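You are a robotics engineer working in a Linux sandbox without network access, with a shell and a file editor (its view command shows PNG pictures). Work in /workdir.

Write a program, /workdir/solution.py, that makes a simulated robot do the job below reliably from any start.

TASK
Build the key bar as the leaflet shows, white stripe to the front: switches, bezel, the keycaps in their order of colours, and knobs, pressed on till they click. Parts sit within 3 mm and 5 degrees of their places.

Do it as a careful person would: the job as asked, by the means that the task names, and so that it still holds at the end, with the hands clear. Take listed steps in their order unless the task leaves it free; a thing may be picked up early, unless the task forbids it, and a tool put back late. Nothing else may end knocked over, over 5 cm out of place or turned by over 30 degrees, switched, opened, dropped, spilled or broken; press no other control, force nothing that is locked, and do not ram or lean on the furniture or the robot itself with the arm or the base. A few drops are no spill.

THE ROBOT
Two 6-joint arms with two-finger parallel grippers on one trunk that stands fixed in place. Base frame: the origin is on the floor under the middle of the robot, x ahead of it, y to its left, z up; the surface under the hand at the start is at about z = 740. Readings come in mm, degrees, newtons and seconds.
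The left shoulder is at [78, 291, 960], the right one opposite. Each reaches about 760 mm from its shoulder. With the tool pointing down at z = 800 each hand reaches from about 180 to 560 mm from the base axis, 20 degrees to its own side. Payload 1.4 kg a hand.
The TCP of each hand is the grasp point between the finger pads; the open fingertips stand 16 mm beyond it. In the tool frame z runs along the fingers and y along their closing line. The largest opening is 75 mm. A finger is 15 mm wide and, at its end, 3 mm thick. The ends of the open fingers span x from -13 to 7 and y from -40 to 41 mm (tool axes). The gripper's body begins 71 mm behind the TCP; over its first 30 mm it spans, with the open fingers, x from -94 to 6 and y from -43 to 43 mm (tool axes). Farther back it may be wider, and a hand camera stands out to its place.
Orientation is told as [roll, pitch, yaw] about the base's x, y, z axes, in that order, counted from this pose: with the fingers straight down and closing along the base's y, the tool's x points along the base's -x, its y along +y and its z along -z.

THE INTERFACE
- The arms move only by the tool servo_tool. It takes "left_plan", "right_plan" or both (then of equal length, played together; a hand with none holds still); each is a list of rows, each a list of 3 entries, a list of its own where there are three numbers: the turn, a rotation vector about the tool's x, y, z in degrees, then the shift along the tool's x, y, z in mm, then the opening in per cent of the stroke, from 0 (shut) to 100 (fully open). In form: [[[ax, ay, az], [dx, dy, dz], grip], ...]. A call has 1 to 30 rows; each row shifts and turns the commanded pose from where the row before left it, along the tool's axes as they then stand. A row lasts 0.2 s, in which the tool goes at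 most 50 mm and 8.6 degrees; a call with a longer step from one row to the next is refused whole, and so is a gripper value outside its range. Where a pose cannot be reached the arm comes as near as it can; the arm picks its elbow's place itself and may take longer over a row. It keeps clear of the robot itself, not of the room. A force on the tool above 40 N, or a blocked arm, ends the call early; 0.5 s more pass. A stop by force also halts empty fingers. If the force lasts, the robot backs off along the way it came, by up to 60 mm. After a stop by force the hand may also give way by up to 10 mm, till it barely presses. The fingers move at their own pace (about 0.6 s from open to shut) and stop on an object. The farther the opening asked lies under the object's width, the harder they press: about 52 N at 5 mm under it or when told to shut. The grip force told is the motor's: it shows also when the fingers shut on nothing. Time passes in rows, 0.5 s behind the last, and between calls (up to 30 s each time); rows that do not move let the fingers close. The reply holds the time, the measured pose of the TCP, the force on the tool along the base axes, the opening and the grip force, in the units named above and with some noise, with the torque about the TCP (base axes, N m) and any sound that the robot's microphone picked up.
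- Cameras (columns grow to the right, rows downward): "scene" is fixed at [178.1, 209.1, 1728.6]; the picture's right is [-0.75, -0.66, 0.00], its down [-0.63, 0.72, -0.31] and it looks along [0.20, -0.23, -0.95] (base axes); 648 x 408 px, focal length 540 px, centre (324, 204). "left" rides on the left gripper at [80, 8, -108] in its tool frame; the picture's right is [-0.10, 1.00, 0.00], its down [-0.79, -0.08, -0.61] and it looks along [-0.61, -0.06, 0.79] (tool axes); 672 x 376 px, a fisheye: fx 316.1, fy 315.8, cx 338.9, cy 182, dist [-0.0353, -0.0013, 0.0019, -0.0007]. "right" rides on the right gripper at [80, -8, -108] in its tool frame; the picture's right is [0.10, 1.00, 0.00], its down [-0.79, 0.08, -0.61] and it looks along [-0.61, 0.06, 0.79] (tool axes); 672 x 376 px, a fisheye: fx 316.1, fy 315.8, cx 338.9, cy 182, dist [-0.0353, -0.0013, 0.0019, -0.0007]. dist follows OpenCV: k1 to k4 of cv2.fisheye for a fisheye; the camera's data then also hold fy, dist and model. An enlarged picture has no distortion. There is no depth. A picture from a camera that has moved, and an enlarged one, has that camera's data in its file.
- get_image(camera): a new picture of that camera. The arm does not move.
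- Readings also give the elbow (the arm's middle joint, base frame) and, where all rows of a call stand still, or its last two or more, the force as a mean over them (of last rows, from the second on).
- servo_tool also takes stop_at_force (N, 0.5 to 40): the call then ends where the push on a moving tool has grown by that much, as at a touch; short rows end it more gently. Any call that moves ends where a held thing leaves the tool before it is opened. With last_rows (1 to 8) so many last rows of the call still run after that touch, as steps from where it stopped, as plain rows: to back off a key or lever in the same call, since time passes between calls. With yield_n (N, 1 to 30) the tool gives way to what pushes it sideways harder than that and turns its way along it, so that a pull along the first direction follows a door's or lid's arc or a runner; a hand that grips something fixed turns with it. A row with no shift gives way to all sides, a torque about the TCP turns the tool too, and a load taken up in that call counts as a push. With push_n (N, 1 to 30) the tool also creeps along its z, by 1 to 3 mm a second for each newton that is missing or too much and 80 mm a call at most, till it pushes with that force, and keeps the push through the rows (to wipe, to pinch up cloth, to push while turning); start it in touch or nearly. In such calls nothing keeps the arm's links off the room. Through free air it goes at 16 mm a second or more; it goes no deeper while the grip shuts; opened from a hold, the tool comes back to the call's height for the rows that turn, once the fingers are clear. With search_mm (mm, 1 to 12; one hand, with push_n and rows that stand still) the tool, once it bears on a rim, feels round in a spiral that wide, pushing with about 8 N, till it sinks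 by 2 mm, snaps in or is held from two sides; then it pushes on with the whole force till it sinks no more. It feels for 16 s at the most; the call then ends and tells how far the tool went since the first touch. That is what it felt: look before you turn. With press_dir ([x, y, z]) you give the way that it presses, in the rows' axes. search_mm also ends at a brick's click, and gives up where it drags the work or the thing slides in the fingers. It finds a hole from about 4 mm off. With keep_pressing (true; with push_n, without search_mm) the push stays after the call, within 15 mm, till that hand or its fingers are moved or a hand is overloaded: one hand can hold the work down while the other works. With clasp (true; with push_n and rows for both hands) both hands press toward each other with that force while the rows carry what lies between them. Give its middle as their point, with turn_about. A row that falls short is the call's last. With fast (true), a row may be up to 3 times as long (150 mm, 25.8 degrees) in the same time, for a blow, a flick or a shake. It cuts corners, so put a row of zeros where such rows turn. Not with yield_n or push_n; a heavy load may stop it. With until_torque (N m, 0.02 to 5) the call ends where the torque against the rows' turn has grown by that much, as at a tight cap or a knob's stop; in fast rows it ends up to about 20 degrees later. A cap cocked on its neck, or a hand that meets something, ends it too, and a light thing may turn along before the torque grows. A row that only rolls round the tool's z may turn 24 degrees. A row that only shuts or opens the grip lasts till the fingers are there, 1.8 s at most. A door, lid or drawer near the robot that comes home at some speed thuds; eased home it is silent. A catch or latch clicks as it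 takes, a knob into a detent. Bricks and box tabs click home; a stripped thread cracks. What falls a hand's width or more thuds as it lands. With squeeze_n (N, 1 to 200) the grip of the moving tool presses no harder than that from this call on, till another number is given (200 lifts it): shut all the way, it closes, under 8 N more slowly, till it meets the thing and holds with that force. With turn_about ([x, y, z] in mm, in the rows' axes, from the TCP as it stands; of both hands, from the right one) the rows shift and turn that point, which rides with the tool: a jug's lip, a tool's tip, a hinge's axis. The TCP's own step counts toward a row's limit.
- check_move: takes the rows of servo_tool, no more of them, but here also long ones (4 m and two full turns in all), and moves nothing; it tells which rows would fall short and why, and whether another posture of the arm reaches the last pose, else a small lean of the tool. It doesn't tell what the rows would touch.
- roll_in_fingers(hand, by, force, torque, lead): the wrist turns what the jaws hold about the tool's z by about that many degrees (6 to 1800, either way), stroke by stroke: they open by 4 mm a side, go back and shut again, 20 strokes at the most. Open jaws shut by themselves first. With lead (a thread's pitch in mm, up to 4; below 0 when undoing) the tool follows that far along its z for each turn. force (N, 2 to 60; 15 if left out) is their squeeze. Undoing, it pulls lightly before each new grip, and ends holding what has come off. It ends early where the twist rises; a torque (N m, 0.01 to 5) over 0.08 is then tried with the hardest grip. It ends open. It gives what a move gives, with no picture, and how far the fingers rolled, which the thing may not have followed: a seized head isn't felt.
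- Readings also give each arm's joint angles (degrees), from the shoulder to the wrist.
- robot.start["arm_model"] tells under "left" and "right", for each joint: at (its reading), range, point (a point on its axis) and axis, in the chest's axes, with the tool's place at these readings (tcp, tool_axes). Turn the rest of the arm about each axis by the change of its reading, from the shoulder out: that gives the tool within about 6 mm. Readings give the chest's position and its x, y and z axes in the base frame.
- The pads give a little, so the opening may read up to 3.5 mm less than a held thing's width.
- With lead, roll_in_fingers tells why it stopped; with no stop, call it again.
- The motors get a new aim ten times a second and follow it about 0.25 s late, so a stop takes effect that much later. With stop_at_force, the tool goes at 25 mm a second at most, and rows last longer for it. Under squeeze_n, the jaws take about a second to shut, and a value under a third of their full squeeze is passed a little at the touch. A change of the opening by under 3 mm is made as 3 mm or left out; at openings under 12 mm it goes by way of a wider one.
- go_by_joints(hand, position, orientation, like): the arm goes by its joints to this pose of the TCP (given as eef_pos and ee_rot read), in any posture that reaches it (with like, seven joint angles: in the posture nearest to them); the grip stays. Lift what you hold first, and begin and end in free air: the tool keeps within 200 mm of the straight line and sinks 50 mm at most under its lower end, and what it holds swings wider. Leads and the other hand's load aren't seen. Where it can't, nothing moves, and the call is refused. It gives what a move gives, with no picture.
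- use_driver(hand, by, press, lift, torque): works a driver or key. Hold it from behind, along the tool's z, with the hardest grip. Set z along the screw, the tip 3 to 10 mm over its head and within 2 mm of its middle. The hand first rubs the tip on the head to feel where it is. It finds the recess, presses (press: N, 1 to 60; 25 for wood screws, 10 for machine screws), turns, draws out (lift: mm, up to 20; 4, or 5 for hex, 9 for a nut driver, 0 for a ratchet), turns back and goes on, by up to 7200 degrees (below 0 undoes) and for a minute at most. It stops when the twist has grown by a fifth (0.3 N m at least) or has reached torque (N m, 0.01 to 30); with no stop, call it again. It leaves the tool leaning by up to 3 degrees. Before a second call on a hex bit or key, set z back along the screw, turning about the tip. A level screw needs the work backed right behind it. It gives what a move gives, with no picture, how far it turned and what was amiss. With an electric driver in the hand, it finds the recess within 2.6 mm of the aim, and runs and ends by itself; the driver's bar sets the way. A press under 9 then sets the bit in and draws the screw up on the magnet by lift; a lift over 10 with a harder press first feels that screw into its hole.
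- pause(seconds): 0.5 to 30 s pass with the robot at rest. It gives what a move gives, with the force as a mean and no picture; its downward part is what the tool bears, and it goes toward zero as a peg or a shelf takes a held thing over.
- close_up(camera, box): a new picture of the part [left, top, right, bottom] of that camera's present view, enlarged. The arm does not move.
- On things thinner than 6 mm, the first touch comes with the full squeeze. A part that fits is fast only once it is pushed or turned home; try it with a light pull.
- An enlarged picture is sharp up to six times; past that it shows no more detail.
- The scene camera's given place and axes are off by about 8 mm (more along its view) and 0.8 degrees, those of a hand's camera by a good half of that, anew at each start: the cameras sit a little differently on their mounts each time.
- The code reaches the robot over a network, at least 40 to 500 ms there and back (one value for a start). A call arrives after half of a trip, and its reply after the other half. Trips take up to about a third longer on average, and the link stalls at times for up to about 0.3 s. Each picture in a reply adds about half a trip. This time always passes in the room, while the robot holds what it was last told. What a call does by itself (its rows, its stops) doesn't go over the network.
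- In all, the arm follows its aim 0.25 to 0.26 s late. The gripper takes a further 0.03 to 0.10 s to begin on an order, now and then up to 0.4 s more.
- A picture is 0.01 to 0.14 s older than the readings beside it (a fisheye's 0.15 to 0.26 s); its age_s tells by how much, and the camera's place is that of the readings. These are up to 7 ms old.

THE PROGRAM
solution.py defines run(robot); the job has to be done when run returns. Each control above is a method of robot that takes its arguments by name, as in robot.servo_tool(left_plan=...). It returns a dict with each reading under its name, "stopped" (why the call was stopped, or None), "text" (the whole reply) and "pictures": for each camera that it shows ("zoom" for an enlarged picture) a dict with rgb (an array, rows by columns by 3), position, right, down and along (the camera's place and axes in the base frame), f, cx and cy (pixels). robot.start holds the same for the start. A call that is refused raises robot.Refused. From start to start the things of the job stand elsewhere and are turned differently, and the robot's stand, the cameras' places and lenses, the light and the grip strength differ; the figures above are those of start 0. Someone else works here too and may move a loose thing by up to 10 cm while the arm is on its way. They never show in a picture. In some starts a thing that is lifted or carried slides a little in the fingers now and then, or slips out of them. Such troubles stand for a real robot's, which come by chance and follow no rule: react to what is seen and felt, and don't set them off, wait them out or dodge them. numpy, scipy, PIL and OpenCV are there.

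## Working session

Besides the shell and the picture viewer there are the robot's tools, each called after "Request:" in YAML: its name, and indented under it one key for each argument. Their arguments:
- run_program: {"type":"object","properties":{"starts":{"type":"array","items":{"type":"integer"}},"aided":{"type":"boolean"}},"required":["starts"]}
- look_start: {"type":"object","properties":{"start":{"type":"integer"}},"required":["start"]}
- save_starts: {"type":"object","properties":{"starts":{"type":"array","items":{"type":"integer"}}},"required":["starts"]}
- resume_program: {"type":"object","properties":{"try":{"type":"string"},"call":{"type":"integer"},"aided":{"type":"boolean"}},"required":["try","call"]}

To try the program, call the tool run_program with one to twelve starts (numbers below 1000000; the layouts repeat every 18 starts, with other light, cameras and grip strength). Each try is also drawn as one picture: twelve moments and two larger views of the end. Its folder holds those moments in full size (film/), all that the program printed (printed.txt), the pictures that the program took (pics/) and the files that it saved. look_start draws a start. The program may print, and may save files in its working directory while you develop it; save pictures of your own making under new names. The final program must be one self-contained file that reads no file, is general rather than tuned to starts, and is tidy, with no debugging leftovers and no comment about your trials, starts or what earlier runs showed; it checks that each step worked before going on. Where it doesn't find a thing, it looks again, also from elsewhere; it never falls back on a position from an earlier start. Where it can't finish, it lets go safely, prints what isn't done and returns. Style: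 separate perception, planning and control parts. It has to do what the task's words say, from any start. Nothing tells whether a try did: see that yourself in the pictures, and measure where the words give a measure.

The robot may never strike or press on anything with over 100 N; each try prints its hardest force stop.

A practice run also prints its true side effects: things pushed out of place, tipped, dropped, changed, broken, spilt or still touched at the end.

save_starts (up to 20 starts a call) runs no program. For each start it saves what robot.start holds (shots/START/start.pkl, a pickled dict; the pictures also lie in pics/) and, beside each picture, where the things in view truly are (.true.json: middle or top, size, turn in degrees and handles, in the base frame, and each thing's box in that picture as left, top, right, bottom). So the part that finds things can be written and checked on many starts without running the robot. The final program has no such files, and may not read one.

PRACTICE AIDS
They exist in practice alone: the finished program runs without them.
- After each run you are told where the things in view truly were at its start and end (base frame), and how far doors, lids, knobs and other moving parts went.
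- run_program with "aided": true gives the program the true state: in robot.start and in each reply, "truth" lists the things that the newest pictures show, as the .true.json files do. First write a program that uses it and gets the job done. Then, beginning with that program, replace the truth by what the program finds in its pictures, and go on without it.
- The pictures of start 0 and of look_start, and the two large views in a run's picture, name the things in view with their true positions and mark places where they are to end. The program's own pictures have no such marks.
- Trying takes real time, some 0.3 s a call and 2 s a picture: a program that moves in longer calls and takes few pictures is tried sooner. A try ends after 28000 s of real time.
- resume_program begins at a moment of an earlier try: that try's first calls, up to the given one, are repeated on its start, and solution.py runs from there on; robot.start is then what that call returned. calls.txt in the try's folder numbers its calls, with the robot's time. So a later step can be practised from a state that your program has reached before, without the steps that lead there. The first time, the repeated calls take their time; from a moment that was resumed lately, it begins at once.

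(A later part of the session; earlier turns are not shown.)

```bash
cd /workdir && cat src/e_things.py
```

```text
# ======================================================================================
# Perception: recognising things, and measuring them from near
# ======================================================================================

@dataclass(eq=False)
class Thing:
    """A part that lies loose, or the case with what has been fitted to it."""
    kind: Kind
    shape: Shape
    pose: np.ndarray
    support: float

    @property
    def upright(self):
        return self.kind.long or tilt_of(self.pose) < 25

    @property
    def propped(self):
        return self.kind.long and tilt_of(self.pose) > 7

    @property
    def middle(self):
        return carry(self.pose, self.shape.middle)

    @property
    def corners(self):
        return carry(self.pose, self.shape.corners)

    @property
    def bottom(self):
        return self.corners[:, 2].min()

    @property
    def frame(self):
        """The frame for its grips: level with the thing's own y, at its origin or, if it is tipped,
        under its middle. A propped thing's leans with it."""
        position = self.pose[:3, 3] if self.upright else (*self.middle[:2], self.bottom)
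        return self.pose if self.propped else make_pose(position, (0, 0, bearing(self.pose[:3, 1]) - 90))

    def resting_pose(self, eye):
        """The pose in which it looks the same from the eye and rests on its support."""
        pose = levelled(self.pose) if self.upright and not self.propped else self.pose
        return settled(self.shape, pose, eye, self.support)

    @property
    def holds(self):
        """A thing that does not lie level is gripped wherever the fingers get at it, to be set down anew."""
        if self.propped:
            return [replace(hold, heights=(np.interp(share, (0, 1), hold.heights), hold.heights[1]), final=False,
                            play=play, cost=hold.cost + 2 * share + 20 / play)
                    for hold in self.kind.holds for share in (0, 0.35) for play in (12, 21)]
        if self.upright:
            return self.kind.holds
        top, width, length = np.ptp(self.corners[:, 2]), self.kind.holds[0].width, np.ptp(self.shape.corners[:, 2])
        bands = [(2.5, 13), (top - 7.5, top)]
        across = [Hold(0, (0, 180), width, band, False, cost=index) for index, band in enumerate(bands)]
        endwise = [Hold(0, (90, 270), length, band, False, cost=2 + index) for index, band in enumerate(bands)]
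        return across[:1 if self.kind.round else 2] + endwise * (abs(tilt_of(self.pose) - 90) < 20)


def settled(shape, pose, eye, support):
    """The pose slid along the line of sight till the shape rests at the support's height."""
    ray = carry(pose, shape.middle) - eye
    gap = carry(pose, shape.corners)[:, 2].min() - support
    return shift(*(-ray * gap / ray[2])) @ pose


def spun_level(kind, pose):
    """Of the poses in which a tipped thing looks the same, the one whose y lies most level."""
    spins = [pose @ turn(z=angle) for angle in range(0, 360, 1 if kind.round else kind.period)]
    return pose if kind.long or not 20 < tilt_of(pose) < 170 else min(spins, key=lambda spun: spun[2, 0])


def convincing(fit, kind):
    return fit.support > 0.55 and fit.length > (200 if kind.long else 25)


def try_as(picture, patch, thing, leans, blockers):
    """Fits the thing to the patch, upright or in any of these leans; a long one's height is in doubt, too."""
    shape, kind = thing.shape, thing.kind
    yaws = (-5, 0, 5) if kind.long else range(0, 360 if leans else kind.period, 20 if len(leans) > 3 else 15)
    heights = thing.support + np.array((-28, -14, 0, 14, 28) if kind.long else [0])
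    guesses = [settled(shape, patch.pose @ turn(z=yaw) @ lean @ shift(*-shape.middle), picture.eye, height)
               for lean in leans or [turn()] for yaw in yaws for height in heights]
    prior = prior_of((20, 20, 10), (8, 8, 10) if leans else (3, 3, 10))
    count = 3 + 3 * kind.long + min(len(leans), 4)
    fit = search_shape(picture, shape, guesses, prior, blockers, 21 if kind.long else 9, count)
    for reach in (4, 1) if kind.long else (1,):
        if fit.support > 0.4:
            fit = better(fit_shape(picture, shape, fit.pose, prior, blockers, reach), fit, 1.05)
    return fit


def recognise(picture, patch, shape_of_bar, blockers, disturbed):
    """The thing that explains the patch best, with its fit. Upright things are tried first, then tipped
    ones, and if things may have been disturbed, those that lie askew; these have to fit clearly better."""
    trials = ([(kind, [], False) for kind in patch.kinds]
              + [(kind, [turn(y=tip) for tip in kind.tipped], False) for kind in patch.kinds if kind.tipped]
              + [(kind, kind.askew, True) for kind in patch.kinds if disturbed])
    thing, best = None, Fit(patch.pose)
    for kind, leans, askew in trials:
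        if best.support > (0.7 if leans and tilt_of(best.pose) < 7 else 0.78 if askew else 0.85):
            break
        support = TABLE if kind is CASE else patch.support
        shape = shape_of_bar if kind is CASE else kind.shape if leans else kind.shape_on(support)
        fit = try_as(picture, patch, Thing(kind, shape, patch.pose, support), leans, blockers)
        if convincing(fit, kind) and fit.merit > best.merit * (1.15 if askew else 1) and fit.support > 0.62 * askew:
            fit.pose = spun_level(kind, fit.pose)
            thing, best = Thing(kind, shape, fit.pose, support), fit
    log("   seen", patch.pose[:2, 3], patch.support, patch.kinds[0].name, "->", thing and thing.kind.name, round(best.support, 2), round(best.length), round(tilt_of(best.pose)))  #DEV
    shot("seen", picture, [(thing.shape, best.pose)] if thing else [(Shape().add_line(rectangle(*patch.size, 0), UP), patch.pose)], blockers, best.support < 0.7, patch=patch)  #DEV
    return thing and (thing, best)


def stripe_evidence(picture, case, blockers):
    """Up to 1 if the stripe is where this pose of the case has it, down to -1 if it is on the other side."""
    eye = carry(inverse(case), picture.eye)
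    side = np.sign(eye[1])
    points = carry(case, lattice((-10.2, -3.5), [side * BAR_WIDTH / 2], np.arange(-45, 46, 3))[:, ::-1])
    pixels = picture.project(points)
    shown = (picture.contains(pixels) & unhidden(picture, points, blockers)).reshape(2, -1).all(0)
    if abs(eye[1]) - BAR_WIDTH / 2 < 0.27 * norm(eye) or shown.mean() < 0.5:
        return 0.0
    stripe, above = sample(picture.colours(), pixels.reshape(2, -1, 2))[:, shown, 0]
    log("   stripe", side, round((abs(eye[1]) - 24) / norm(eye), 2), np.median(stripe), np.median(above))  #DEV
    return float(-side * np.clip(np.median(stripe - above) / 8 - 1, -1, 1))


def find_again(picture, thing, blockers, radius):
    """Fits a thing that should lie within that radius of where it was last seen.
    The bar looks much the same a key farther on; that is believed only if it fits clearly better."""
    kind = thing.kind
    turning = radius >= 5 and not (kind.round and thing.upright)
    guesses = swivelled(thing.pose, np.array([-1, 0, 1] if turning else [0]) * (radius / 4 if kind.long else 10))
    lean = 0.7 if thing.upright and not thing.propped else 4
    fit = Fit(thing.pose)
    for height, count in ((1.2, 3), (6, 6)):
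        if fit.support < 0.7:
            prior = prior_of((radius, radius, height), (lean, lean, 1 + radius / 2))
            prior += kind.round * prior_of((np.inf,) * 3, (np.inf, np.inf, 0.05), thing.pose)
            fit = better(fit, search_shape(picture, thing.shape, guesses, prior, blockers, radius, count), 1.1)
    if kind is CASE and radius >= 5:
        rivals = [search_shape(picture, thing.shape, [fit.pose @ shift(PITCH * keys)], prior, blockers, 3, 1)
                  for keys in (-2, -1, 1, 2)]
        log("   rivals", np.array([rival.merit / max(fit.merit, 1) for rival in rivals]))  #DEV
        fit = better(fit, max(rivals, key=lambda rival: rival.merit), 1.3)
    return fit


def follow_bar(picture, shape, pose, blockers):
    """Fits the bar in a near picture, taken a small move after the last."""
    fit = fit_shape(picture, shape, pose, prior_of((1.2, 1.2, 0.6), (0.4, 0.4, 0.7)), blockers, 2.5)
    if fit.support < 0.75:
        prior = prior_of((4, 3, 1.2), (0.5, 0.5, 1))
        fit = better(fit, search_shape(picture, shape, [pose], prior, blockers, 7, 5), 1.1)
    return fit


def find_in_hand(picture, shape, tool, held, blockers):
    """Fits a held part; tells also whether it has slid away from where it was held."""
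    steady = fit_shape(picture, shape, tool @ held, prior_of((0.25, 0.25, 0.25), (0.7, 0.7, 1.5), tool), blockers, 1.0)
    if steady.support > 0.8:
        return steady, False
    guesses = [tool @ shift(z=slide) @ held for slide in range(-4, 9, 2)]
    slid = search_shape(picture, shape, guesses, prior_of((1, 0.3, 1.5), (0.7, 3, 1.5), tool), blockers, 2.5, 5)
    return (slid, True) if slid.merit > 1.3 * steady.merit + 3 else (steady, False)


# ======================================================================================
# Perception: the scene as a whole
# ======================================================================================

@dataclass(eq=False)
class Sighting:
    """A thing as one view shows it; `seen` is its pose in the tool's frame."""
    thing: Thing
    fit: Fit
    seen: np.ndarray
    stripe: float
    picture: Picture

    @property
    def rank(self):
        return self.fit.support ** 3 * self.picture.scale_at(self.thing.middle)

    def doubt(self, long, small):
        """The covariance of an error along the line of sight, as that share of the distance."""
        along = (self.thing.middle - self.picture.eye) * (long if self.thing.kind.long else small)
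        return np.outer(along, along)

    def bottom_by(self, sightings):
        """The height of the thing's lowest corner, by where the lines of sight to it cross."""
        thing = self.thing
        same = [other for other in sightings
                if other.thing.kind is thing.kind and norm(other.thing.middle - thing.middle) < 25]
        weights = [np.linalg.inv(4 * np.eye(3) + other.doubt(0.005, 0.03)) for other in same]
        middle = np.linalg.solve(sum(weights), sum(weight @ other.thing.middle for weight, other in zip(weights, same)))
        return thing.bottom + middle[2] - thing.middle[2]


@dataclass(eq=False)
class View:
    """A hand camera's whole picture with the things recognised in it."""
    hand: object
    read_joints: np.ndarray
    picture: Picture
    gripper: Shape
    sightings: list = field(default_factory=list)

    def top_view(self):
        """Places the picture and its things by the hand's present calibration."""
        tool = self.hand.arm.forward(self.read_joints + self.hand.offsets)
        self.picture.pose = tool @ self.hand.mount
        for sighting in self.sightings:
            sighting.thing.pose = tool @ sighting.seen
        return TopView(self.picture, [(self.gripper, tool)])


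class Scene:
    """The case (`bar`), the loose parts, the heights of all else, and the mat's free ground.

    `stripe` tells how sure it is that the case's stripe is where its pose has it.
    """

    def __init__(self, views, seats):
        """The seats are those that may hold a part."""
        masks, edges = False, []
        for view in views:
            top = view.top_view()
            masks |= np.array([top.seen, top.masks["mat"], top.masks["pink"], top.paper, top.foreign])
            edges.append(top.front_edge())
        seen, mat, pink, paper, foreign = masks
        holders = footprint(*(GRID[part] for part in regions(smoothed(smoothed(pink & ~mat, 0, 6), 34, 20), 1000)))
        sightings = sorted((sighting for view in views for sighting in view.sightings), key=lambda found: -found.rank)
        for sighting, bottom in [(sighting, sighting.bottom_by(sightings)) for sighting in sightings]:
            log("   bottom", sighting.thing.kind.name, sighting.thing.middle, round(sighting.thing.bottom, 1), round(bottom, 1))  #DEV
            self.put_down(sighting.thing, sighting.picture.eye, bottom, holders)
        self.bar, self.stripe = self.turned_by_stripe([found for found in sightings if found.thing.kind is CASE])
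        self.loose = []
        for sighting in sightings:
            if self.is_new(sighting, seats) and not (foreign | paper)[cells_of(sighting.thing.middle)]:
                self.loose.append(sighting.thing)
        self.fixtures = self.fixture_heights(seen & ~mat, holders, paper)
        self.ground = smoothed(seen, 30, 0) & ~grown(foreign, 10) & (GRID[..., 0] > self.front_edge(edges) + 5)

    @staticmethod
    def put_down(thing, eye, bottom, holders):
        """Moves a sighted thing along the line of sight onto the table, a holder, or whatever else it lies on."""
        kind = thing.kind
        if thing.upright and not kind.long:
            inside = [holders[cells_of(carry(settled(kind.shape, thing.pose, eye, height), kind.shape.middle))]
                      for height in (TABLE, HOLDER)]
            level, doubt = HOLDER if any(inside) else TABLE, 15
        else:
            on_holder = kind is BEZEL and not thing.propped and bottom > (TABLE + HOLDER) / 2
            level, doubt = HOLDER if on_holder else TABLE, 9 if kind.long else 5
        thing.support = level if bottom < level + doubt else bottom
        if thing.upright and not kind.long:
            thing.shape = kind.shape_on(thing.support)
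        thing.pose = thing.resting_pose(eye)

    @staticmethod
    def turned_by_stripe(sightings):
        """The best sighting of the case, turned as the stripe tells, and how clearly it does."""
        if not sightings:
            return None, 0.0
        bar = sightings[0].thing
        along = bar.pose[:3, 0]
        evidence = sum(sighting.stripe * np.sign(sighting.thing.pose[:3, 0] @ along) for sighting in sightings)
        bar.pose = bar.pose @ turn(z=180 * (evidence < 0))
        return bar, abs(evidence)

    def is_new(self, sighting, seats):
        """Whether this is a loose part that has not been listed yet. Over the bar, a part has to lie
        on top of it, and is not loose if it stands on a seat."""
        thing, bar, eye = sighting.thing, self.bar, sighting.picture.eye
        if thing.kind is CASE or any(other.kind is thing.kind not in (SWITCH, KNOB)
                                     or norm(other.middle[:2] - thing.middle[:2]) < 15 for other in self.loose):
            return False
        if bar is None or bar.propped or unhidden(sighting.picture, thing.middle[None], [(bar.shape, bar.pose)])[0] \
                and thing.support < bar.pose[2, 3] - 6:
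            return True
        ray = unit(thing.middle - eye)
        beside = [norm(np.cross(carry(bar.pose @ seat.pose, seat.kind.shape.middle) - eye, ray)) for seat in seats]
        seated = min(beside, default=np.inf) < (8 if thing.upright or sighting.fit.support < 0.75 else 0)
        return thing.bottom > bar.pose[2, 3] - 6 and sighting.fit.support > 0.7 and not seated

    def fixture_heights(self, not_mat, holders, paper):
        """The heights of the holders with their low borders, of the leaflet, and of what is not known."""
        things = footprint(*(thing.corners for thing in self.things))
        high = ~grown(~holders, 8) | footprint(
            *(thing.corners for thing in self.loose if thing.kind is BEZEL and thing.support == HOLDER))
        unknown = smoothed(not_mat & ~grown(things | holders, 20), 0, 10)
        paper = paper & ~things
        return np.select([paper, unknown, high, holders],
                         [TABLE + 15 + 2 * distances_to(~paper), TABLE + 18, HOLDER - 0.6, TABLE + 4],
                         TABLE).astype(np.float32)

    @property
    def things(self):
        return self.loose + ([self.bar] if self.bar else [])

    def front_edge(self, edges):
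        """Where the table begins; if that does not show clearly, at the nearest of the things."""
        clearness, edge = max(edges, key=lambda found: found[0])
        middles = np.array([thing.middle for thing in self.things] + [GRID[-1, 0]])
        log("   edge", round(clearness, 2), np.mean(edge))  #DEV
        if clearness < 0.05 or (middles[:, 0] < edge[cells_of(middles)[1]] - 10).any():
            return middles[:, 0].min() - 10
        return edge

    def heights(self, without=()):
        """The height at each cell, with these things left out."""
        heights = self.fixtures.copy()
        for thing in set(self.things) - set(without):
            for vertices, _ in thing.shape.solids:
                corners = carry(thing.pose, vertices)
                heights = np.maximum(heights, footprint(corners) * np.float32(corners[:, 2].max()))
        return heights

    def room_on_mat(self, without, edge_bonus):
        """How far each cell is from the nearest obstacle; the mat's edge may be that much nearer."""
        room = np.minimum(distances_to(self.heights(without) > TABLE + 1), distances_to(~self.ground) + edge_bonus)
        return room * self.ground
```

```bash
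cd /workdir && cat src/f_kinematics.py src/g_planner.py
```

```text
# ======================================================================================
# Planning: the arms' kinematics and their calibration
# ======================================================================================

class Kinematics:
    """One arm: a turning base, three parallel joints, and a wrist that swings and rolls."""

    JOINTS = [0, 1, 3, 4, 5, 6]
    LEVEL = np.array([0.0, 0.0, 90.0, 0.0, 90.0, 0.0])
    STIFFNESS = np.radians([80.0, 80.0, 80.0, 10.0, 10.0, 10.0])

    def __init__(self, start, side):
        model = start["arm_model"][side]
        self.footing = np.eye(4)
        chest = make_pose(start["chest position"], from_axes(start["chest axes"]))
        self.limits = np.array(model["range"])[self.JOINTS]
        self.reference = np.array(model["at"])[self.JOINTS]
        self.points = carry(chest, np.array(model["point"])[self.JOINTS])
        self.axes = np.array([chest[:3, :3] @ unit(axis) for axis in np.array(model["axis"])[self.JOINTS]])
        self.tool = chest @ make_pose(model["tcp"], from_axes(model["tool_axes"]))
        self.tool, self.points, self.axes = self.chain(self.LEVEL)
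        self.reference = self.LEVEL
        self.base, shoulder, elbow, wrist, swing = self.points[:5]
        self.shoulder = np.array([shoulder[0] - self.base[0], shoulder[2]])
        self.upper_arm, self.forearm = norm(elbow - shoulder), norm(wrist - elbow)
        self.forearm_rise = np.arctan2(wrist[2] - elbow[2], wrist[0] - elbow[0])
        self.wrist_link = swing[0] - wrist[0]
        self.wrist_centre = carry(inverse(self.tool), [swing[0], swing[1], wrist[2]])
        self.signs = np.sign([self.axes[0, 2], self.axes[4, 2], self.axes[5, 0]])

    def chain(self, joints):
        """The tool's pose, and each joint's point and axis."""
        link, points, axes = self.footing, [], []
        for point, axis, angle in zip(self.points, self.axes, joints - self.reference):
            points.append(carry(link, point))
            axes.append(link[:3, :3] @ axis)
            spin = rotation(axis * angle)
            link = link @ make_pose(point - spin @ point, spin)
        return link @ self.tool, np.array(points), np.array(axes)

    def forward(self, joints):
        return self.chain(joints)[0]

    def solve(self, poses):
        """Joint angles for one pose or an array of them, and the reach that is to spare (mm)."""
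        poses = inverse(self.footing) @ np.asarray(poses)
        centre = poses[..., :3, :3] @ self.wrist_centre + poses[..., :3, 3]
        x, y = centre[..., 0] - self.base[0], centre[..., 1] - self.base[1]
        yaw = np.arctan2(y, x)
        turned = poses[..., :3, :3] @ self.tool[:3, :3].T
        cos, sin = np.cos(yaw)[..., None], np.sin(yaw)[..., None]
        ahead = cos * turned[..., 0, :] + sin * turned[..., 1, :]
        aside = cos * turned[..., 1, :] - sin * turned[..., 0, :]
        pitch = np.arctan2(-turned[..., 2, 0], ahead[..., 0])
        out = np.hypot(x, y) - self.shoulder[0] - self.wrist_link * np.cos(pitch)
        rise = centre[..., 2] - self.shoulder[1] + self.wrist_link * np.sin(pitch)
        longest = self.upper_arm + self.forearm - 2
        span = np.minimum(np.hypot(out, rise), longest)
        cosine = (span ** 2 - self.upper_arm ** 2 - self.forearm ** 2) / (2 * self.upper_arm * self.forearm)
        bend = np.arccos(np.clip(cosine, -1, 1))
        lean = np.arctan2(out, rise) - np.arctan2(self.forearm * np.sin(bend),
                                                  self.upper_arm + self.forearm * np.cos(bend))
        elbow = bend + self.forearm_rise - np.pi / 2
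        joints = np.stack([self.signs[0] * yaw, lean, elbow, pitch - lean - elbow,
                           self.signs[1] * np.arcsin(np.clip(aside[..., 0], -1, 1)),
                           self.signs[2] * np.arctan2(-aside[..., 2], aside[..., 1])], -1)
        return np.degrees(joints) + self.LEVEL, longest - np.hypot(out, rise)

    def room(self, poses):
        """How far each pose is from the nearest limit, in degrees of a joint or mm of reach."""
        joints, spare = self.solve(poses)
        to_limits = np.minimum(joints - self.limits[:, 0], self.limits[:, 1] - joints).min(-1)
        return np.minimum(to_limits, spare)

    def joints_for(self, poses):
        return self.solve(poses)[0]

    def yielding(self, joints, force, point=(0, 0, 16)):
        """How far the joints' aims have to lead for the tool to push with that force at that point."""
        tool, points, axes = self.chain(joints)
        return np.cross(axes, carry(tool, point) - points) @ np.asarray(force, float) / 1000 / self.STIFFNESS

    def station(self, radius, inward, height, tilt, roll):
        """A pose of the tool at that distance from the arm's base, swung inward and tilted outward."""
        side = np.sign(self.base[1])
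        return (shift(*self.base[:2]) @ turn(z=-side * inward) @ shift(radius, 0, height)
                @ turn(z=side * roll) @ POINTING_DOWN @ turn(y=-tilt))

    @staticmethod
    def vertical(pose, rise, pace=20.0):
        count = int(abs(rise) / pace) + 1
        return [shift(z=rise * step / count) @ pose for step in range(1, count + 1)] if abs(rise) > 1 else []

    def swing(self, first, last, pace=40.0):
        """Poses along an arc round the arm's base; what is level at both ends stays level."""
        ends = np.array([first[:3, 3], last[:3, 3]]) - self.base * (1, 1, 0)
        polar = np.array([(norm(end[:2]), bearing(end), end[2]) for end in ends])
        rolls = [wrapped(bearing(pose[:3, 1]) - 90 - angle) + angle for pose, angle in zip((first, last), polar[:, 1])]
        yaw = rolls[1] - rolls[0]
        lean = own_step(turn(z=yaw) @ first, last)[3:]
        count = int(max(norm(ends[1] - ends[0]), 6.5 * abs(yaw), 6.5 * norm(lean)) / pace) + 1
        poses = []
        for share in np.arange(1, count + 1) / count:
            radius, angle, height = polar[0] + share * (polar[1] - polar[0])
            position = carry(shift(*self.base[:2]) @ turn(z=angle), (radius, 0, height))
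            poses.append(make_pose(position, rotation(UP * yaw * share) @ first[:3, :3] @ rotation(lean * share)))
        return poses

    def route(self, start, end, points):
        """Poses along a way that rises till these points of the tool clear all parts, swings across, and sinks."""
        first, last = (shift(z=max(TRAVEL_HEIGHT - carry(pose, points)[:, 2].min(), 0)) @ pose for pose in (start, end))
        return (self.vertical(start, first[2, 3] - start[2, 3]) + self.swing(first, last)
                + self.vertical(last, end[2, 3] - last[2, 3]))


TRAVEL_HEIGHT = TABLE + 60


class Calibration:
    """Finds how each arm's joints and footing differ from their readings.

    It goes by the hand cameras' views of the things that are one of a kind and lie level at a known height.
    """

    EXPECTED = np.array([0, 0, 0, 0, 0, 0, 0, 0, 2, 0, -1.1])
    SPREAD = np.array([1, 1.5, 1.5, 2.5, 2.5, 2.5, 7, 4, 3, 0.4, 0.4])

    def __init__(self, hands, views):
        self.hands, self.views, self.marks = hands, views, {}
        rows = [self.row_for(index, sighting) for index, view in enumerate(views) for sighting in view.sightings
                if sighting.thing.upright and sighting.thing.kind not in (SWITCH, KNOB)
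                and sighting.fit.support > (0.7 if sighting.thing.kind is BEZEL else 0.8)]
        if not rows:
            raise Setback("none of the parts is in view")
        self.view_index, self.mark_index, self.seen, self.weights = (np.array(column) for column in zip(*rows))

    def row_for(self, index, sighting):
        thing, eye = sighting.thing, self.views[index].picture.eye
        mark = self.marks.setdefault(thing.kind, thing.resting_pose(eye))
        apart = heading(mark) - heading(thing.pose)
        doubt = np.r_[(thing.middle - eye) * (0.003 if thing.kind.long else 0.015), 0, 0, 0]
        scatter = np.diag([1, 1, 1] + [0.3 if thing.kind.long else 3] * 3) ** 2
        covariance = 0.5 * np.linalg.inv(sighting.fit.information) + scatter + np.outer(doubt, doubt)
        return (index, list(self.marks).index(thing.kind), sighting.seen @ turn(z=apart - wrapped(apart, thing.kind.period)),
                np.linalg.inv(np.linalg.cholesky(covariance)))

    @staticmethod
    def footing(hand, errors):
        return make_pose(hand.model.base + errors[6:9], (*errors[9:], 0)) @ shift(*-hand.model.base)

    def split(self, values):
        errors, moves = np.split(values, [len(self.hands) * len(self.EXPECTED)])
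        return dict(zip(self.hands, self.EXPECTED + self.SPREAD * errors.reshape(len(self.hands), -1))), moves.reshape(-1, 3)

    def misfits(self, values, tolerance):
        """In standard deviations; a sighting that is off by more than the tolerance counts ever less."""
        errors, moves = self.split(values)
        tools = np.array([self.footing(view.hand, errors[view.hand])
                          @ view.hand.model.forward(view.read_joints + errors[view.hand][:6]) for view in self.views])
        marks = np.array([moved(mark, np.array([x, y, 0, 0, 0, angle]))
                          for mark, (x, y, angle) in zip(self.marks.values(), moves)])
        steps = outer_step(marks[self.mark_index], tools[self.view_index] @ self.seen)
        misfits = (self.weights @ steps[..., None])[..., 0]
        squares = np.sum(misfits ** 2, axis=1, keepdims=True) / tolerance ** 2 + 1e-9
        return np.r_[values[:-moves.size], moves.ravel() / 500, (misfits * np.sqrt(np.log1p(squares) / squares)).ravel()]

    def apply(self):
        values = np.zeros(len(self.hands) * len(self.EXPECTED) + 3 * len(self.marks))
        for tolerance in (40, 4):
            values = least_squares(self.misfits, values, max_nfev=15, args=(tolerance,)).x
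        for hand, errors in self.split(values)[0].items():
            hand.offsets, hand.arm.footing = errors[:6], self.footing(hand, errors)
            log("calibration", hand.side, errors, len(self.seen), self.misfits(values, 1e4)[-6 * len(self.seen):].reshape(-1, 6).std(0))  #DEV
        save_calibration(self)  #DEV
# ======================================================================================
# Planning: where to work, and how to take each part there
# ======================================================================================

TILTS = (0, 10, 20, 30, 40, 48, 54, 57, 59, -10, -20, -30)
FINGER_PLAY = 13.0
PAD = np.array([point for point in lattice(np.arange(-30, 8), [0], np.arange(-10, 17))
                if point[0] >= -4 - (16 - point[2]) * 0.89])


def grip_pose(x, angle, tilt, heights):
    """The tool in a level frame: the fingertips end at the lower height, and what touches has its middle at x."""
    tilted = POINTING_DOWN @ turn(y=-tilt)
    pad = carry(tilted, PAD)
    rise = heights[0] - pad[:, 2].min()
    middle = pad[pad[:, 2] + rise < heights[1], 0].mean()
    return shift(x) @ turn(z=angle) @ shift(-middle, 0, rise) @ tilted


def level_poses(xs, ys, yaws):
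    """Poses on the table for all these places and turns."""
    places = lattice(xs, ys, [TABLE])
    poses = np.tile([turn(z=yaw) for yaw in yaws], (len(places), 1, 1))
    poses[:, :3, 3] = np.repeat(places, len(yaws), 0)
    return poses


def lying(shape, tip=(0, 0, 0)):
    """The shape tipped by that turn, with its middle over the origin and its lowest corner at the origin's height."""
    pose = turn(*tip) @ shift(*-shape.middle)
    return shift(z=-carry(pose, shape.corners)[:, 2].min()) @ pose


def spine_of(kind):
    """Points along the middle of a part, and how far it reaches from them."""
    return (lattice(np.linspace(-85, 85, 11), [0], [0]), 26.0) if kind.long else (np.zeros((1, 3)), 12.0)


@dataclass(eq=False)
class Grip:
    """One way to take a thing; `pose` is the tool's in the thing's level frame."""
    hand: object
    hold: Hold
    tilt: float
    pose: np.ndarray
    cost: float = 0.0

    @property
    def opening(self):
        return self.hold.width + FINGER_PLAY

    @property
    def final(self):
        return self.hold.final and abs(self.tilt) <= 20


@dataclass
class Move:
    """Take the thing with this grip and bring it to the goal; `last` tells whether that is its place."""
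    cost: float
    grip: Grip
    goal: np.ndarray
    last: bool


class Planner:
    """Costs have no unit: setting a thing down to take it anew costs REGRIP, and what cannot be done is infinite."""

    REGRIP, MOVE_CASE = 3.0, 8.0
    SPOTS = (np.arange(270, 640, 22), np.arange(-420, 440, 22))

    def __init__(self, hands, scene):
        self.hands, self.scene = hands, scene

    def obstacles(self, *without):
        """Two maps of heights: one that the gripper has to clear, and a roomier one that it should."""
        return [self.scene.heights(without, margin) for margin in (3, 8)]

    @staticmethod
    def reach_costs(hand, tools):
        room = hand.arm.room(tools)
        lifted = np.minimum(room, hand.arm.room(shift(z=30) @ tools))
        return np.where(room < 2, np.inf, 0.07 * np.maximum(25 - lifted, 0) + 0.3 * np.maximum(12 - room, 0))

    def stance_costs(self, grip, tools, obstacles):
        costs = self.reach_costs(grip.hand, tools)
        able = np.isfinite(costs)
        points = carry_each(tools[able], gripper_points(grip.opening))
        cells = cells_of(points)
        for heights, price in zip(obstacles, (np.inf, 1.5)):
            costs[able] += np.where((points[..., 2] > heights[cells] + 0.3).all(1), 0, price)
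        return costs

    def all_grips(self, holds, tilts):
        return [Grip(hand, hold, tilt, grip_pose(hold.x, angle, tilt, hold.heights), abs(tilt) / 25 + 0.5 * (hold.x != 0))
                for hold in holds for angle in hold.turns for tilt in tilts for hand in self.hands]

    def grips_for(self, thing):
        """The ways in which the thing can be taken where it lies, the best first."""
        obstacles, frame = self.obstacles(thing), thing.frame
        grips = self.all_grips(thing.holds, TILTS)
        for grip in grips:
            grip.cost += self.stance_costs(grip, (frame @ grip.pose)[None], obstacles)[0]
        return sorted((grip for grip in grips if np.isfinite(grip.cost)), key=lambda grip: grip.cost)

    def best_goal(self, kind, grip, place, obstacles):
        """The cost of the best way to hold a part in its place with the fingers across the bar, and its pose then."""
        turns = np.array([turn(z=angle) for angle in ([0] if kind is CASE else range(0, 360, kind.period))])
        askew = 1 - np.abs((turns @ grip.pose)[:, 1, 1])
        costs = self.stance_costs(grip, place @ turns @ grip.pose, obstacles) + np.where(askew < 0.2, 5 * askew, np.inf)
        return costs.min() + (grip.tilt / 11) ** 2, place @ turns[costs.argmin()]

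    def passable(self, thing, move):
        """Whether the arm can swing the thing to the goal within its joints' limits and past the leaflet."""
        arm, held = move.grip.hand.arm, inverse(thing.frame @ move.grip.pose) @ thing.pose
        cargo = carry(held, thing.shape.corners)
        tools = np.array(arm.route(thing.pose @ inverse(held), move.goal @ inverse(held), cargo))
        joints, points = arm.joints_for(tools), carry_each(tools, cargo)
        return (((joints > arm.limits[:, 0] - 2) & (joints < arm.limits[:, 1] + 2)).all()
                and (self.scene.fixtures[cells_of(points)] < np.maximum(points[..., 2] - 10, TRAVEL_HEIGHT - 20)).all())

    def direct_moves(self, thing, grips, place):
        obstacles, moves = self.obstacles(thing, self.scene.bar), []
        for grip in grips:
            if grip.final:
                cost, goal = self.best_goal(thing.kind, grip, place, obstacles)
                moves.append(Move(grip.cost + cost, grip, goal, True))
        return moves

    def free_spots(self, thing, place):
        """Level poses at which the thing has room on the mat, also with the case in the place it is to take."""
        spots = level_poses(*self.SPOTS, range(0, 360, 15))
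        spine, radius = spine_of(thing.kind)
        room = self.scene.room_on_mat([thing], -5)
        if thing.kind is not CASE:
            room = np.minimum(room, distances_to(footprint(carry(place, CASE.shape.corners))) - 10)
        spare = room[cells_of(carry_each(spots, spine))].min(1) - radius
        return spots[spare > 14], 0.04 * np.maximum(36 - spare[spare > 14], 0)

    def onward_costs(self, thing, poses, place, obstacles):
        """What it would cost to take the thing upright from each pose to its place."""
        costs, at_place = np.full(len(poses), np.inf), self.obstacles(thing, self.scene.bar)
        holds = [Hold(hold.x, QUARTERS if len(hold.turns) > 4 else hold.turns, hold.width, hold.heights)
                 for hold in thing.kind.holds if hold.final]
        for grip in self.all_grips(holds, (0, 15)):
            placing = self.best_goal(thing.kind, grip, place, at_place)[0]
            if np.isfinite(placing):
                costs = np.minimum(costs, grip.cost + placing + self.stance_costs(grip, poses @ grip.pose, obstacles))
        return costs

    @staticmethod
    def tips_for(thing, grip):
        """How the thing may be tipped when it is let go: a little, or onto its side if it lies on its head."""
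        if thing.upright:
            return [grip.pose[:3, 1] * angle for angle in ((0, 15) if grip.tilt > 35 else (0,))]
        angles = (0, 12, 24) if tilt_of(thing.pose) < 120 else thing.kind.tipped[0] + np.array([0, 15])
        return [(0, angle, 0) for angle in angles]

    def righting_costs(self, thing, spots, obstacles):
        """What it would cost to raise a tipped thing that lies as it does now, but at each of these spots."""
        costs = np.full(len(spots), 8 * self.REGRIP)
        for grip in self.all_grips(thing.holds, TILTS):
            points = carry(inverse(thing.pose) @ thing.frame @ grip.pose, gripper_points(grip.opening))
            tips = [norm(tip) % 90 for tip in self.tips_for(thing, grip)
                    if carry(lying(thing.shape, tip), points)[:, 2].min() > 0.5]
            if tips:
                costs = np.minimum(costs, grip.cost + min(tips) / 12
                                   + self.stance_costs(grip, spots @ grip.pose, obstacles))
        return costs

    def staging_moves(self, thing, grips, place, case):
        """Moves that set the thing down where it is better to take; a tipped one is raised if that can be done."""
        shape = thing.shape if thing.kind is CASE else thing.kind.shape
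        obstacles, (spots, staging) = self.obstacles(thing), self.free_spots(thing, case)
        staging += self.REGRIP + np.linalg.norm(spots[:, :2, 3] - thing.middle[:2], axis=1) / 300
        onward = np.minimum(self.onward_costs(thing, spots @ lying(shape), place, obstacles),
                            6 * self.REGRIP + np.linalg.norm(spots[:, :2, 3] - place[:2, 3], axis=1) / 30)
        unraised = None if thing.upright else 14 * self.REGRIP + self.righting_costs(thing, spots, obstacles)
        moves = []
        for grip in grips[:12 if thing.upright else None]:
            tool = inverse(thing.pose) @ thing.frame @ grip.pose
            ways = [(lying(shape, tip), onward + norm(tip) / 12) for tip in self.tips_for(thing, grip)]
            for pose, later in ways + ([] if thing.upright else [(inverse(thing.frame) @ thing.pose, unraised)]):
                goals = spots @ pose
                costs = grip.cost + staging + later + self.stance_costs(grip, goals @ tool, obstacles)
                moves += [Move(costs[index], grip, goals[index], False) for index in np.argsort(costs)[:8]]
        return moves

    def cheapest(self, thing, moves):
        ranked = sorted((move for move in moves if np.isfinite(move.cost)), key=lambda move: move.cost)
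        return next((move for move in ranked if self.passable(thing, move)), None)

    def move_for(self, thing, place, enough):
        """The next move that brings the thing to its place; a direct one is taken if it costs less than enough."""
        grips = self.grips_for(thing)
        moves = self.direct_moves(thing, grips, place)
        move = self.cheapest(thing, moves)
        if move is None or move.cost > enough:
            move = self.cheapest(thing, moves + self.staging_moves(thing, grips, place, self.scene.bar.pose))
        if move is None:
            raise Setback(f"no way was found to move the {thing.kind.name}")
        return move

    def move_aside(self, thing, case, grips=None):
        """A move that sets the thing down clear of that pose of the case."""
        seats = [seat.pose for seat in SEATS if seat.kind is thing.kind] or [shift()]
        move = self.cheapest(thing, self.staging_moves(thing, grips or self.grips_for(thing), case @ seats[0], case))
        if move is None:
            raise Setback(f"no place was found for the {thing.kind.name}")
        return move

    def handiest(self, kind, place):
        """The loose thing of this kind that is easiest to bring to the place."""
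        things = [thing for thing in self.scene.loose if thing.kind is kind]
        if not things:
            raise Setback(f"the next {kind.name} was not found")
        return min(things, key=lambda thing: min(
            (move.cost for move in self.direct_moves(thing, self.grips_for(thing), place)), default=np.inf))

    def stance_over(self, place, height):
        """A hand and its pose for the fingertips to stand that high over a place on the bar."""
        grips = self.all_grips([Hold(0, (0, 180), 0, (height, height + 1))], (0, 15))
        grip = min(grips, key=lambda grip: grip.cost + self.reach_costs(grip.hand, place @ grip.pose))
        return grip.hand, grip.pose

    def in_the_way(self, cases):
        """For each loose thing, which of these poses of the case it is in the way of."""
        spine, radius = spine_of(CASE)
        cells = cells_of(carry_each(cases, spine))
        return {thing: distances_to(footprint(thing.corners))[cells].min(1) < radius + 24 for thing in self.scene.loose}

    def fitting_costs(self, cases, seat):
        """What it would cost to fit the seat's part with the case in each of these poses."""
        takes = [grip for thing in self.scene.loose if thing.kind is seat.kind
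                 for grip in self.grips_for(thing) if grip.final and grip.tilt == 0]
        hold = seat.kind.holds[0]
        costs = [self.reach_costs(grip.hand, cases @ seat.pose @ grip.pose)
                 + min([take.cost for take in takes if take.hand is grip.hand] + [self.REGRIP])
                 for grip in self.all_grips([Hold(0, (0, 180), hold.width, hold.heights)], [0])]
        return np.min(costs, 0)

    def work_spot(self, seats):
        """Where the case should lie for these seats to be filled; None if it is best left where it is."""
        bar = self.scene.bar
        cases = level_poses(*(np.arange(line[0], line[-1], 10) for line in self.SPOTS), [STRIPE_TO_FRONT]) @ shift(z=CASE_HEIGHT)
        spine, radius = spine_of(CASE)
        spare = self.scene.room_on_mat(self.scene.things, 7)[cells_of(carry_each(cases, spine))].min(1) - radius
        moving = self.MOVE_CASE * (1 if len(seats) == len(SEATS) and not faces_front(bar.pose) else 3)
        costs = moving + np.where(spare < 16, np.inf, 0.1 * np.maximum(36 - spare, 0))
        for thing, blocked in self.in_the_way(cases).items():
            costs += np.where(blocked, self.REGRIP if thing.support == TABLE and not thing.kind.long else np.inf, 0)
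        grips = self.all_grips(CASE.holds[:1], [0])
        costs += np.min([self.reach_costs(grip.hand, cases @ grip.pose) for grip in grips], 0)
        cases = np.concatenate([cases, bar.pose[None]])
        costs = np.r_[costs, 0 if faces_front(bar.pose) else np.inf] + sum(self.fitting_costs(cases, seat) for seat in seats)
        log("work spot", P(cases[costs.argmin()]), costs.min().round(1), "stay", costs[-1].round(1))  #DEV
        if not np.isfinite(costs.min()):
            raise Setback("no place was found to work at")
        return cases[costs.argmin()] if costs.min() < costs[-1] else None


class Seeker:
    """Where to aim a part at its seat. Sight is a little off, and each landing that misses tells where not."""

    SPOTS = lattice(np.arange(-3, 3.1, 0.25), np.arange(-3, 3.1, 0.25))
    DOUBT, CAPTURE, SCATTER = (0.9, 0.6), 0.8, 0.5

    def __init__(self):
        self.odds = np.exp(-0.5 * np.sum((self.SPOTS / self.DOUBT) ** 2, axis=1))

    def missed_at(self, offset):
        self.odds *= 1 - 0.8 * np.exp(-(np.linalg.norm(self.SPOTS - offset, axis=1) / self.CAPTURE) ** 4)

    @property
    def aim(self):
        apart = np.linalg.norm(self.SPOTS[:, None] - self.SPOTS, axis=2)
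        return self.SPOTS[np.argmax(np.exp(-0.5 * (apart / self.SCATTER) ** 2) @ self.odds)]


def faces_front(case):
    return abs(wrapped(heading(case) - STRIPE_TO_FRONT)) < 4
```

```bash
cd /workdir && cat src/h_hand.py
```

```text
# ======================================================================================
# Control: one hand with its camera
# ======================================================================================

class Link:
    """The robot, its latest readings, and how often something was heard to snap home."""

    def __init__(self, robot):
        self.robot, self.readings, self.snaps = robot, robot.start, 0

    def call(self, name, **arguments):
        try:
            reply = getattr(self.robot, name)(**arguments)
        except self.robot.Refused as refusal:
            raise Setback(f"{name} was refused: {refusal}") from refusal
        self.readings = {**self.readings, **reply}
        sounds = " ".join(line for line in reply["text"].splitlines() if line.startswith("heard"))
        self.snaps += "snap" in sounds or "click" in sounds
        log_call(name, arguments, reply)  #DEV
        return reply


class Hand:
    """Poses and joint angles are the true ones as far as known: the readings plus the calibrated offsets."""

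    STROKE = 75.0
    DRAG = np.array([0.28, 0.7, 0.55, 0.5, 0.4, 0.5])
    SIDEWAYS = np.array([True, False, False, False, True, True])
    LOOSE = np.array([0, 0, 0, 0, 0.9, 0.7])
    RUN_UP = 24.0

    def __init__(self, link, side):
        start = link.robot.start
        self.link, self.side = link, side
        self.model, self.arm = Kinematics(start, side), Kinematics(start, side)
        self.offsets = np.zeros(6)
        self.command, self.opening, self.load = self.read_pose, self.STROKE, 0.0
        self.fisheye = Picture(start["pictures"][side])
        self.mount = inverse(self.read_pose) @ self.fisheye.pose
        self.trims = defaultdict(lambda: np.zeros(3))
        self.cargo = np.zeros((0, 3))

    def reading(self, name):
        return self.link.readings[f"{self.side}_{name}"]

    @property
    def read_pose(self):
        turned = Rotation.from_euler("xyz", self.reading("ee_rot"), degrees=True).as_matrix()
        return make_pose(self.reading("eef_pos"), turned) @ POINTING_DOWN

    @property
    def read_joints(self):
        return self.model.joints_for(self.read_pose)

    @property
    def joints(self):
        return self.read_joints + self.offsets

    @property
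    def pose(self):
        return self.arm.forward(self.joints)

    @property
    def width(self):
        return self.reading("gripper_width")

    @property
    def push(self):
        """How hard the tool bears down."""
        return self.reading("force")[2]

    @property
    def blockers(self):
        return [(gripper_shape(self.width), self.pose)]

    def look(self, point=None, size=None):
        """The camera's whole view, or an enlarged one of that size (mm) round the point."""
        self.fisheye.pose = self.pose @ self.mount
        if point is None:
            data = self.link.call("get_image", camera=self.side)["pictures"][self.side]
        else:
            half = np.clip(size * self.fisheye.scale_at(point) / 2, 30, 186)
            centre = np.clip(self.fisheye.project(point), half, self.fisheye.size - half)
            box = np.r_[centre - half, centre + half].round().astype(int).tolist()
            data = self.link.call("close_up", camera=self.side, box=box)["pictures"]["zoom"]
        return Picture(data, self.fisheye.pose)

    def align_camera(self):
        """Finds how the camera sits on the hand from its view of the open fingers; tells whether that worked."""
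        tool = self.pose
        fit = search_shape(self.look(tool[:3, 3], 125), gripper_shape(self.width), [tool],
                           prior_of((8, 8, 8), (0.5, 0.5, 0.5)), radius=10)
        log("camera", self.side, own_step(tool, fit.pose), round(fit.support, 2))  #DEV
        if fit.support > 0.6:
            self.mount = inverse(fit.pose) @ tool @ self.mount
        return fit.support > 0.6

    def bearing_up(self, joints, load):
        """How far the joints' aims have to lead for the arm to bear up that load at the cargo's middle."""
        return self.arm.yielding(joints, load * UP, self.cargo.sum(0) / max(len(self.cargo), 1))

    def rows_for(self, aims):
        """Rows that send the joints through these aims, one each unless the step is too long for that."""
        rows, command = [], self.command
        for aim in aims:
            leading = aim - self.offsets + self.bearing_up(aim, self.load)
            goal = self.model.forward(np.clip(leading, *(self.model.limits + (0.3, -0.3)).T))
            step = own_step(command, goal)
            for remaining in range(int(max(norm(step[:3]) / 45, norm(step[3:]) / 8)) + 1, 0, -1):
                step = own_step(command, goal) / remaining
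                rows.append([step[3:].tolist(), step[:3].tolist(), 100 * self.opening / self.STROKE])
                command = command @ make_pose(step[:3], step[3:])
        return rows

    def send(self, rows, **options):
        for first in range(0, len(rows), 30):
            plan = rows[first:first + 30]
            reply = self.link.call("servo_tool", **{f"{self.side}_plan": plan}, **options)
            if reply["stopped"] or "now the measured" in reply["text"]:
                self.command = self.read_pose
                lost = "left the tool" in reply["text"]
                raise (Setback if lost else Bump)(f"the {self.side} arm {reply['stopped']}")
            for turned, shifted, _ in plan:
                self.command = self.command @ make_pose(shifted, turned)

    def play(self, aims, **options):
        self.send(self.rows_for(aims), **options)

    def follow(self, poses, **options):
        """Goes through these poses, each joint leading by as much as its friction holds it back."""
        behind, lead, aims = self.joints, np.zeros(6), []
        for joints in self.arm.joints_for(poses):
            lead = np.clip(lead + joints - behind, -self.DRAG, self.DRAG)
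            aims.append(joints + lead)
            behind = joints
        self.play(aims + aims[-1:], **options)

    def set_opening(self, opening, **options):
        """Moves the fingers alone; the joints' aims are first set where the joints stand, so that they stay."""
        rows = self.rows_for([self.joints])
        self.opening = min(opening, self.STROKE)
        self.send(rows + [[[0, 0, 0], [0, 0, 0], 100 * self.opening / self.STROKE]], **options)

    def rise(self, height, pace=20.0, **options):
        """Straight up by that much, or as far as the arm reaches."""
        self.follow(self.arm.vertical(self.pose, height, pace), **options)

    def hoist(self, height):
        """Lifts the cargo; a heavy one's weight is corrected by how far the arm falls short."""
        top = shift(z=height) @ self.pose
        self.rise(height)
        short = top[2, 3] - self.pose[2, 3]
        log("   hoist short", round(short, 1))  #DEV
        if self.load and short > 10:
            per_newton = outer_step(self.pose, self.arm.forward(self.joints + self.bearing_up(self.joints, 1)))[2]
            self.load += min((short - 5) / per_newton, 2.5)
            self.rise(short)

    def travel(self, target):
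        """Goes to the target: up till the hand and its cargo clear all parts, across, and down."""
        self.follow(self.arm.route(self.pose, target, np.vstack([gripper_points(self.width), self.cargo])))

    def lower(self, target, to_touch, point=(0, 0, 16)):
        """Comes straight down on the target, and learns from how far that point of the tool misses.

        The way down is brisk, since slow joints stick and jump. The joints that act sideways are set
        before it, the wrist's only if they are well off; the base makes up for their rest.
        """
        now, spot = self.joints, carry(target, point)
        trim = self.trims[to_touch, round(tilt_of(target @ POINTING_DOWN) / 30), self.load > 0]
        outward = unit((spot - self.arm.base) * (1, 1, 0))
        axes = np.array([outward, np.cross(UP, outward), UP])
        aim = shift(*(trim @ axes)) @ target
        goal = self.arm.joints_for(aim)
        kept = np.where(np.abs(now - goal) < self.LOOSE, now - goal, 0)
        aside = (carry(self.arm.forward(goal + kept), point) - carry(aim, point)) @ axes[1]
        kept[0] = -self.arm.signs[0] * np.degrees(aside / ((spot - self.arm.base) @ outward))
        wanted = goal + kept - now
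        kick = self.SIDEWAYS * self.DRAG * np.sign(wanted) * (np.abs(wanted) > 0.04)
        way = [self.arm.joints_for(shift(z=height) @ aim) + kept for height in (self.RUN_UP, 16, 9, 4, 0)]
        lead = ~self.SIDEWAYS * self.DRAG * 0.7 * np.sign(way[-1] - way[0])
        ending = [self.arm.joints_for(shift(z=-4) @ aim) + kept + lead] if to_touch else [way[-1] + lead, way[-1]]
        self.play([now + way[0] - way[1] - lead, way[0] - lead + kick, way[0] - lead + kick]
                  + [joints + lead for joints in way] + ending)
        miss = axes @ (carry(self.pose, point) - spot)
        if to_touch:
            miss[2] = max(miss[2], 0) if self.push < 2.5 else -1.0 * (self.push > 9)
        trim[:] = np.clip(trim - 0.65 * np.clip(miss, -5, 5), -9, 9)
        log("      trim", miss, trim)  #DEV

    def press(self, forces, point=(0, 0, 16), depth=0.0):
        """Sinks by the depth and pushes straight down, ever harder; tells whether something snapped home."""
        snaps, force = self.link.snaps, 0.0
        if depth > 2.5:
            self.rise(-depth - 0.1, 4)
        joints = self.joints
        per_newton = self.arm.yielding(joints, -UP, point)
        try:
            for goal in forces:
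                if self.link.snaps == snaps:
                    self.play([joints + per_newton * push for push in (force / 2 + goal / 2, goal, goal)])
                    force = goal
        except Bump:
            force = 2.0
        self.play([joints + per_newton * push for push in (force / 2, 1.0)])
        return self.link.snaps > snaps
```

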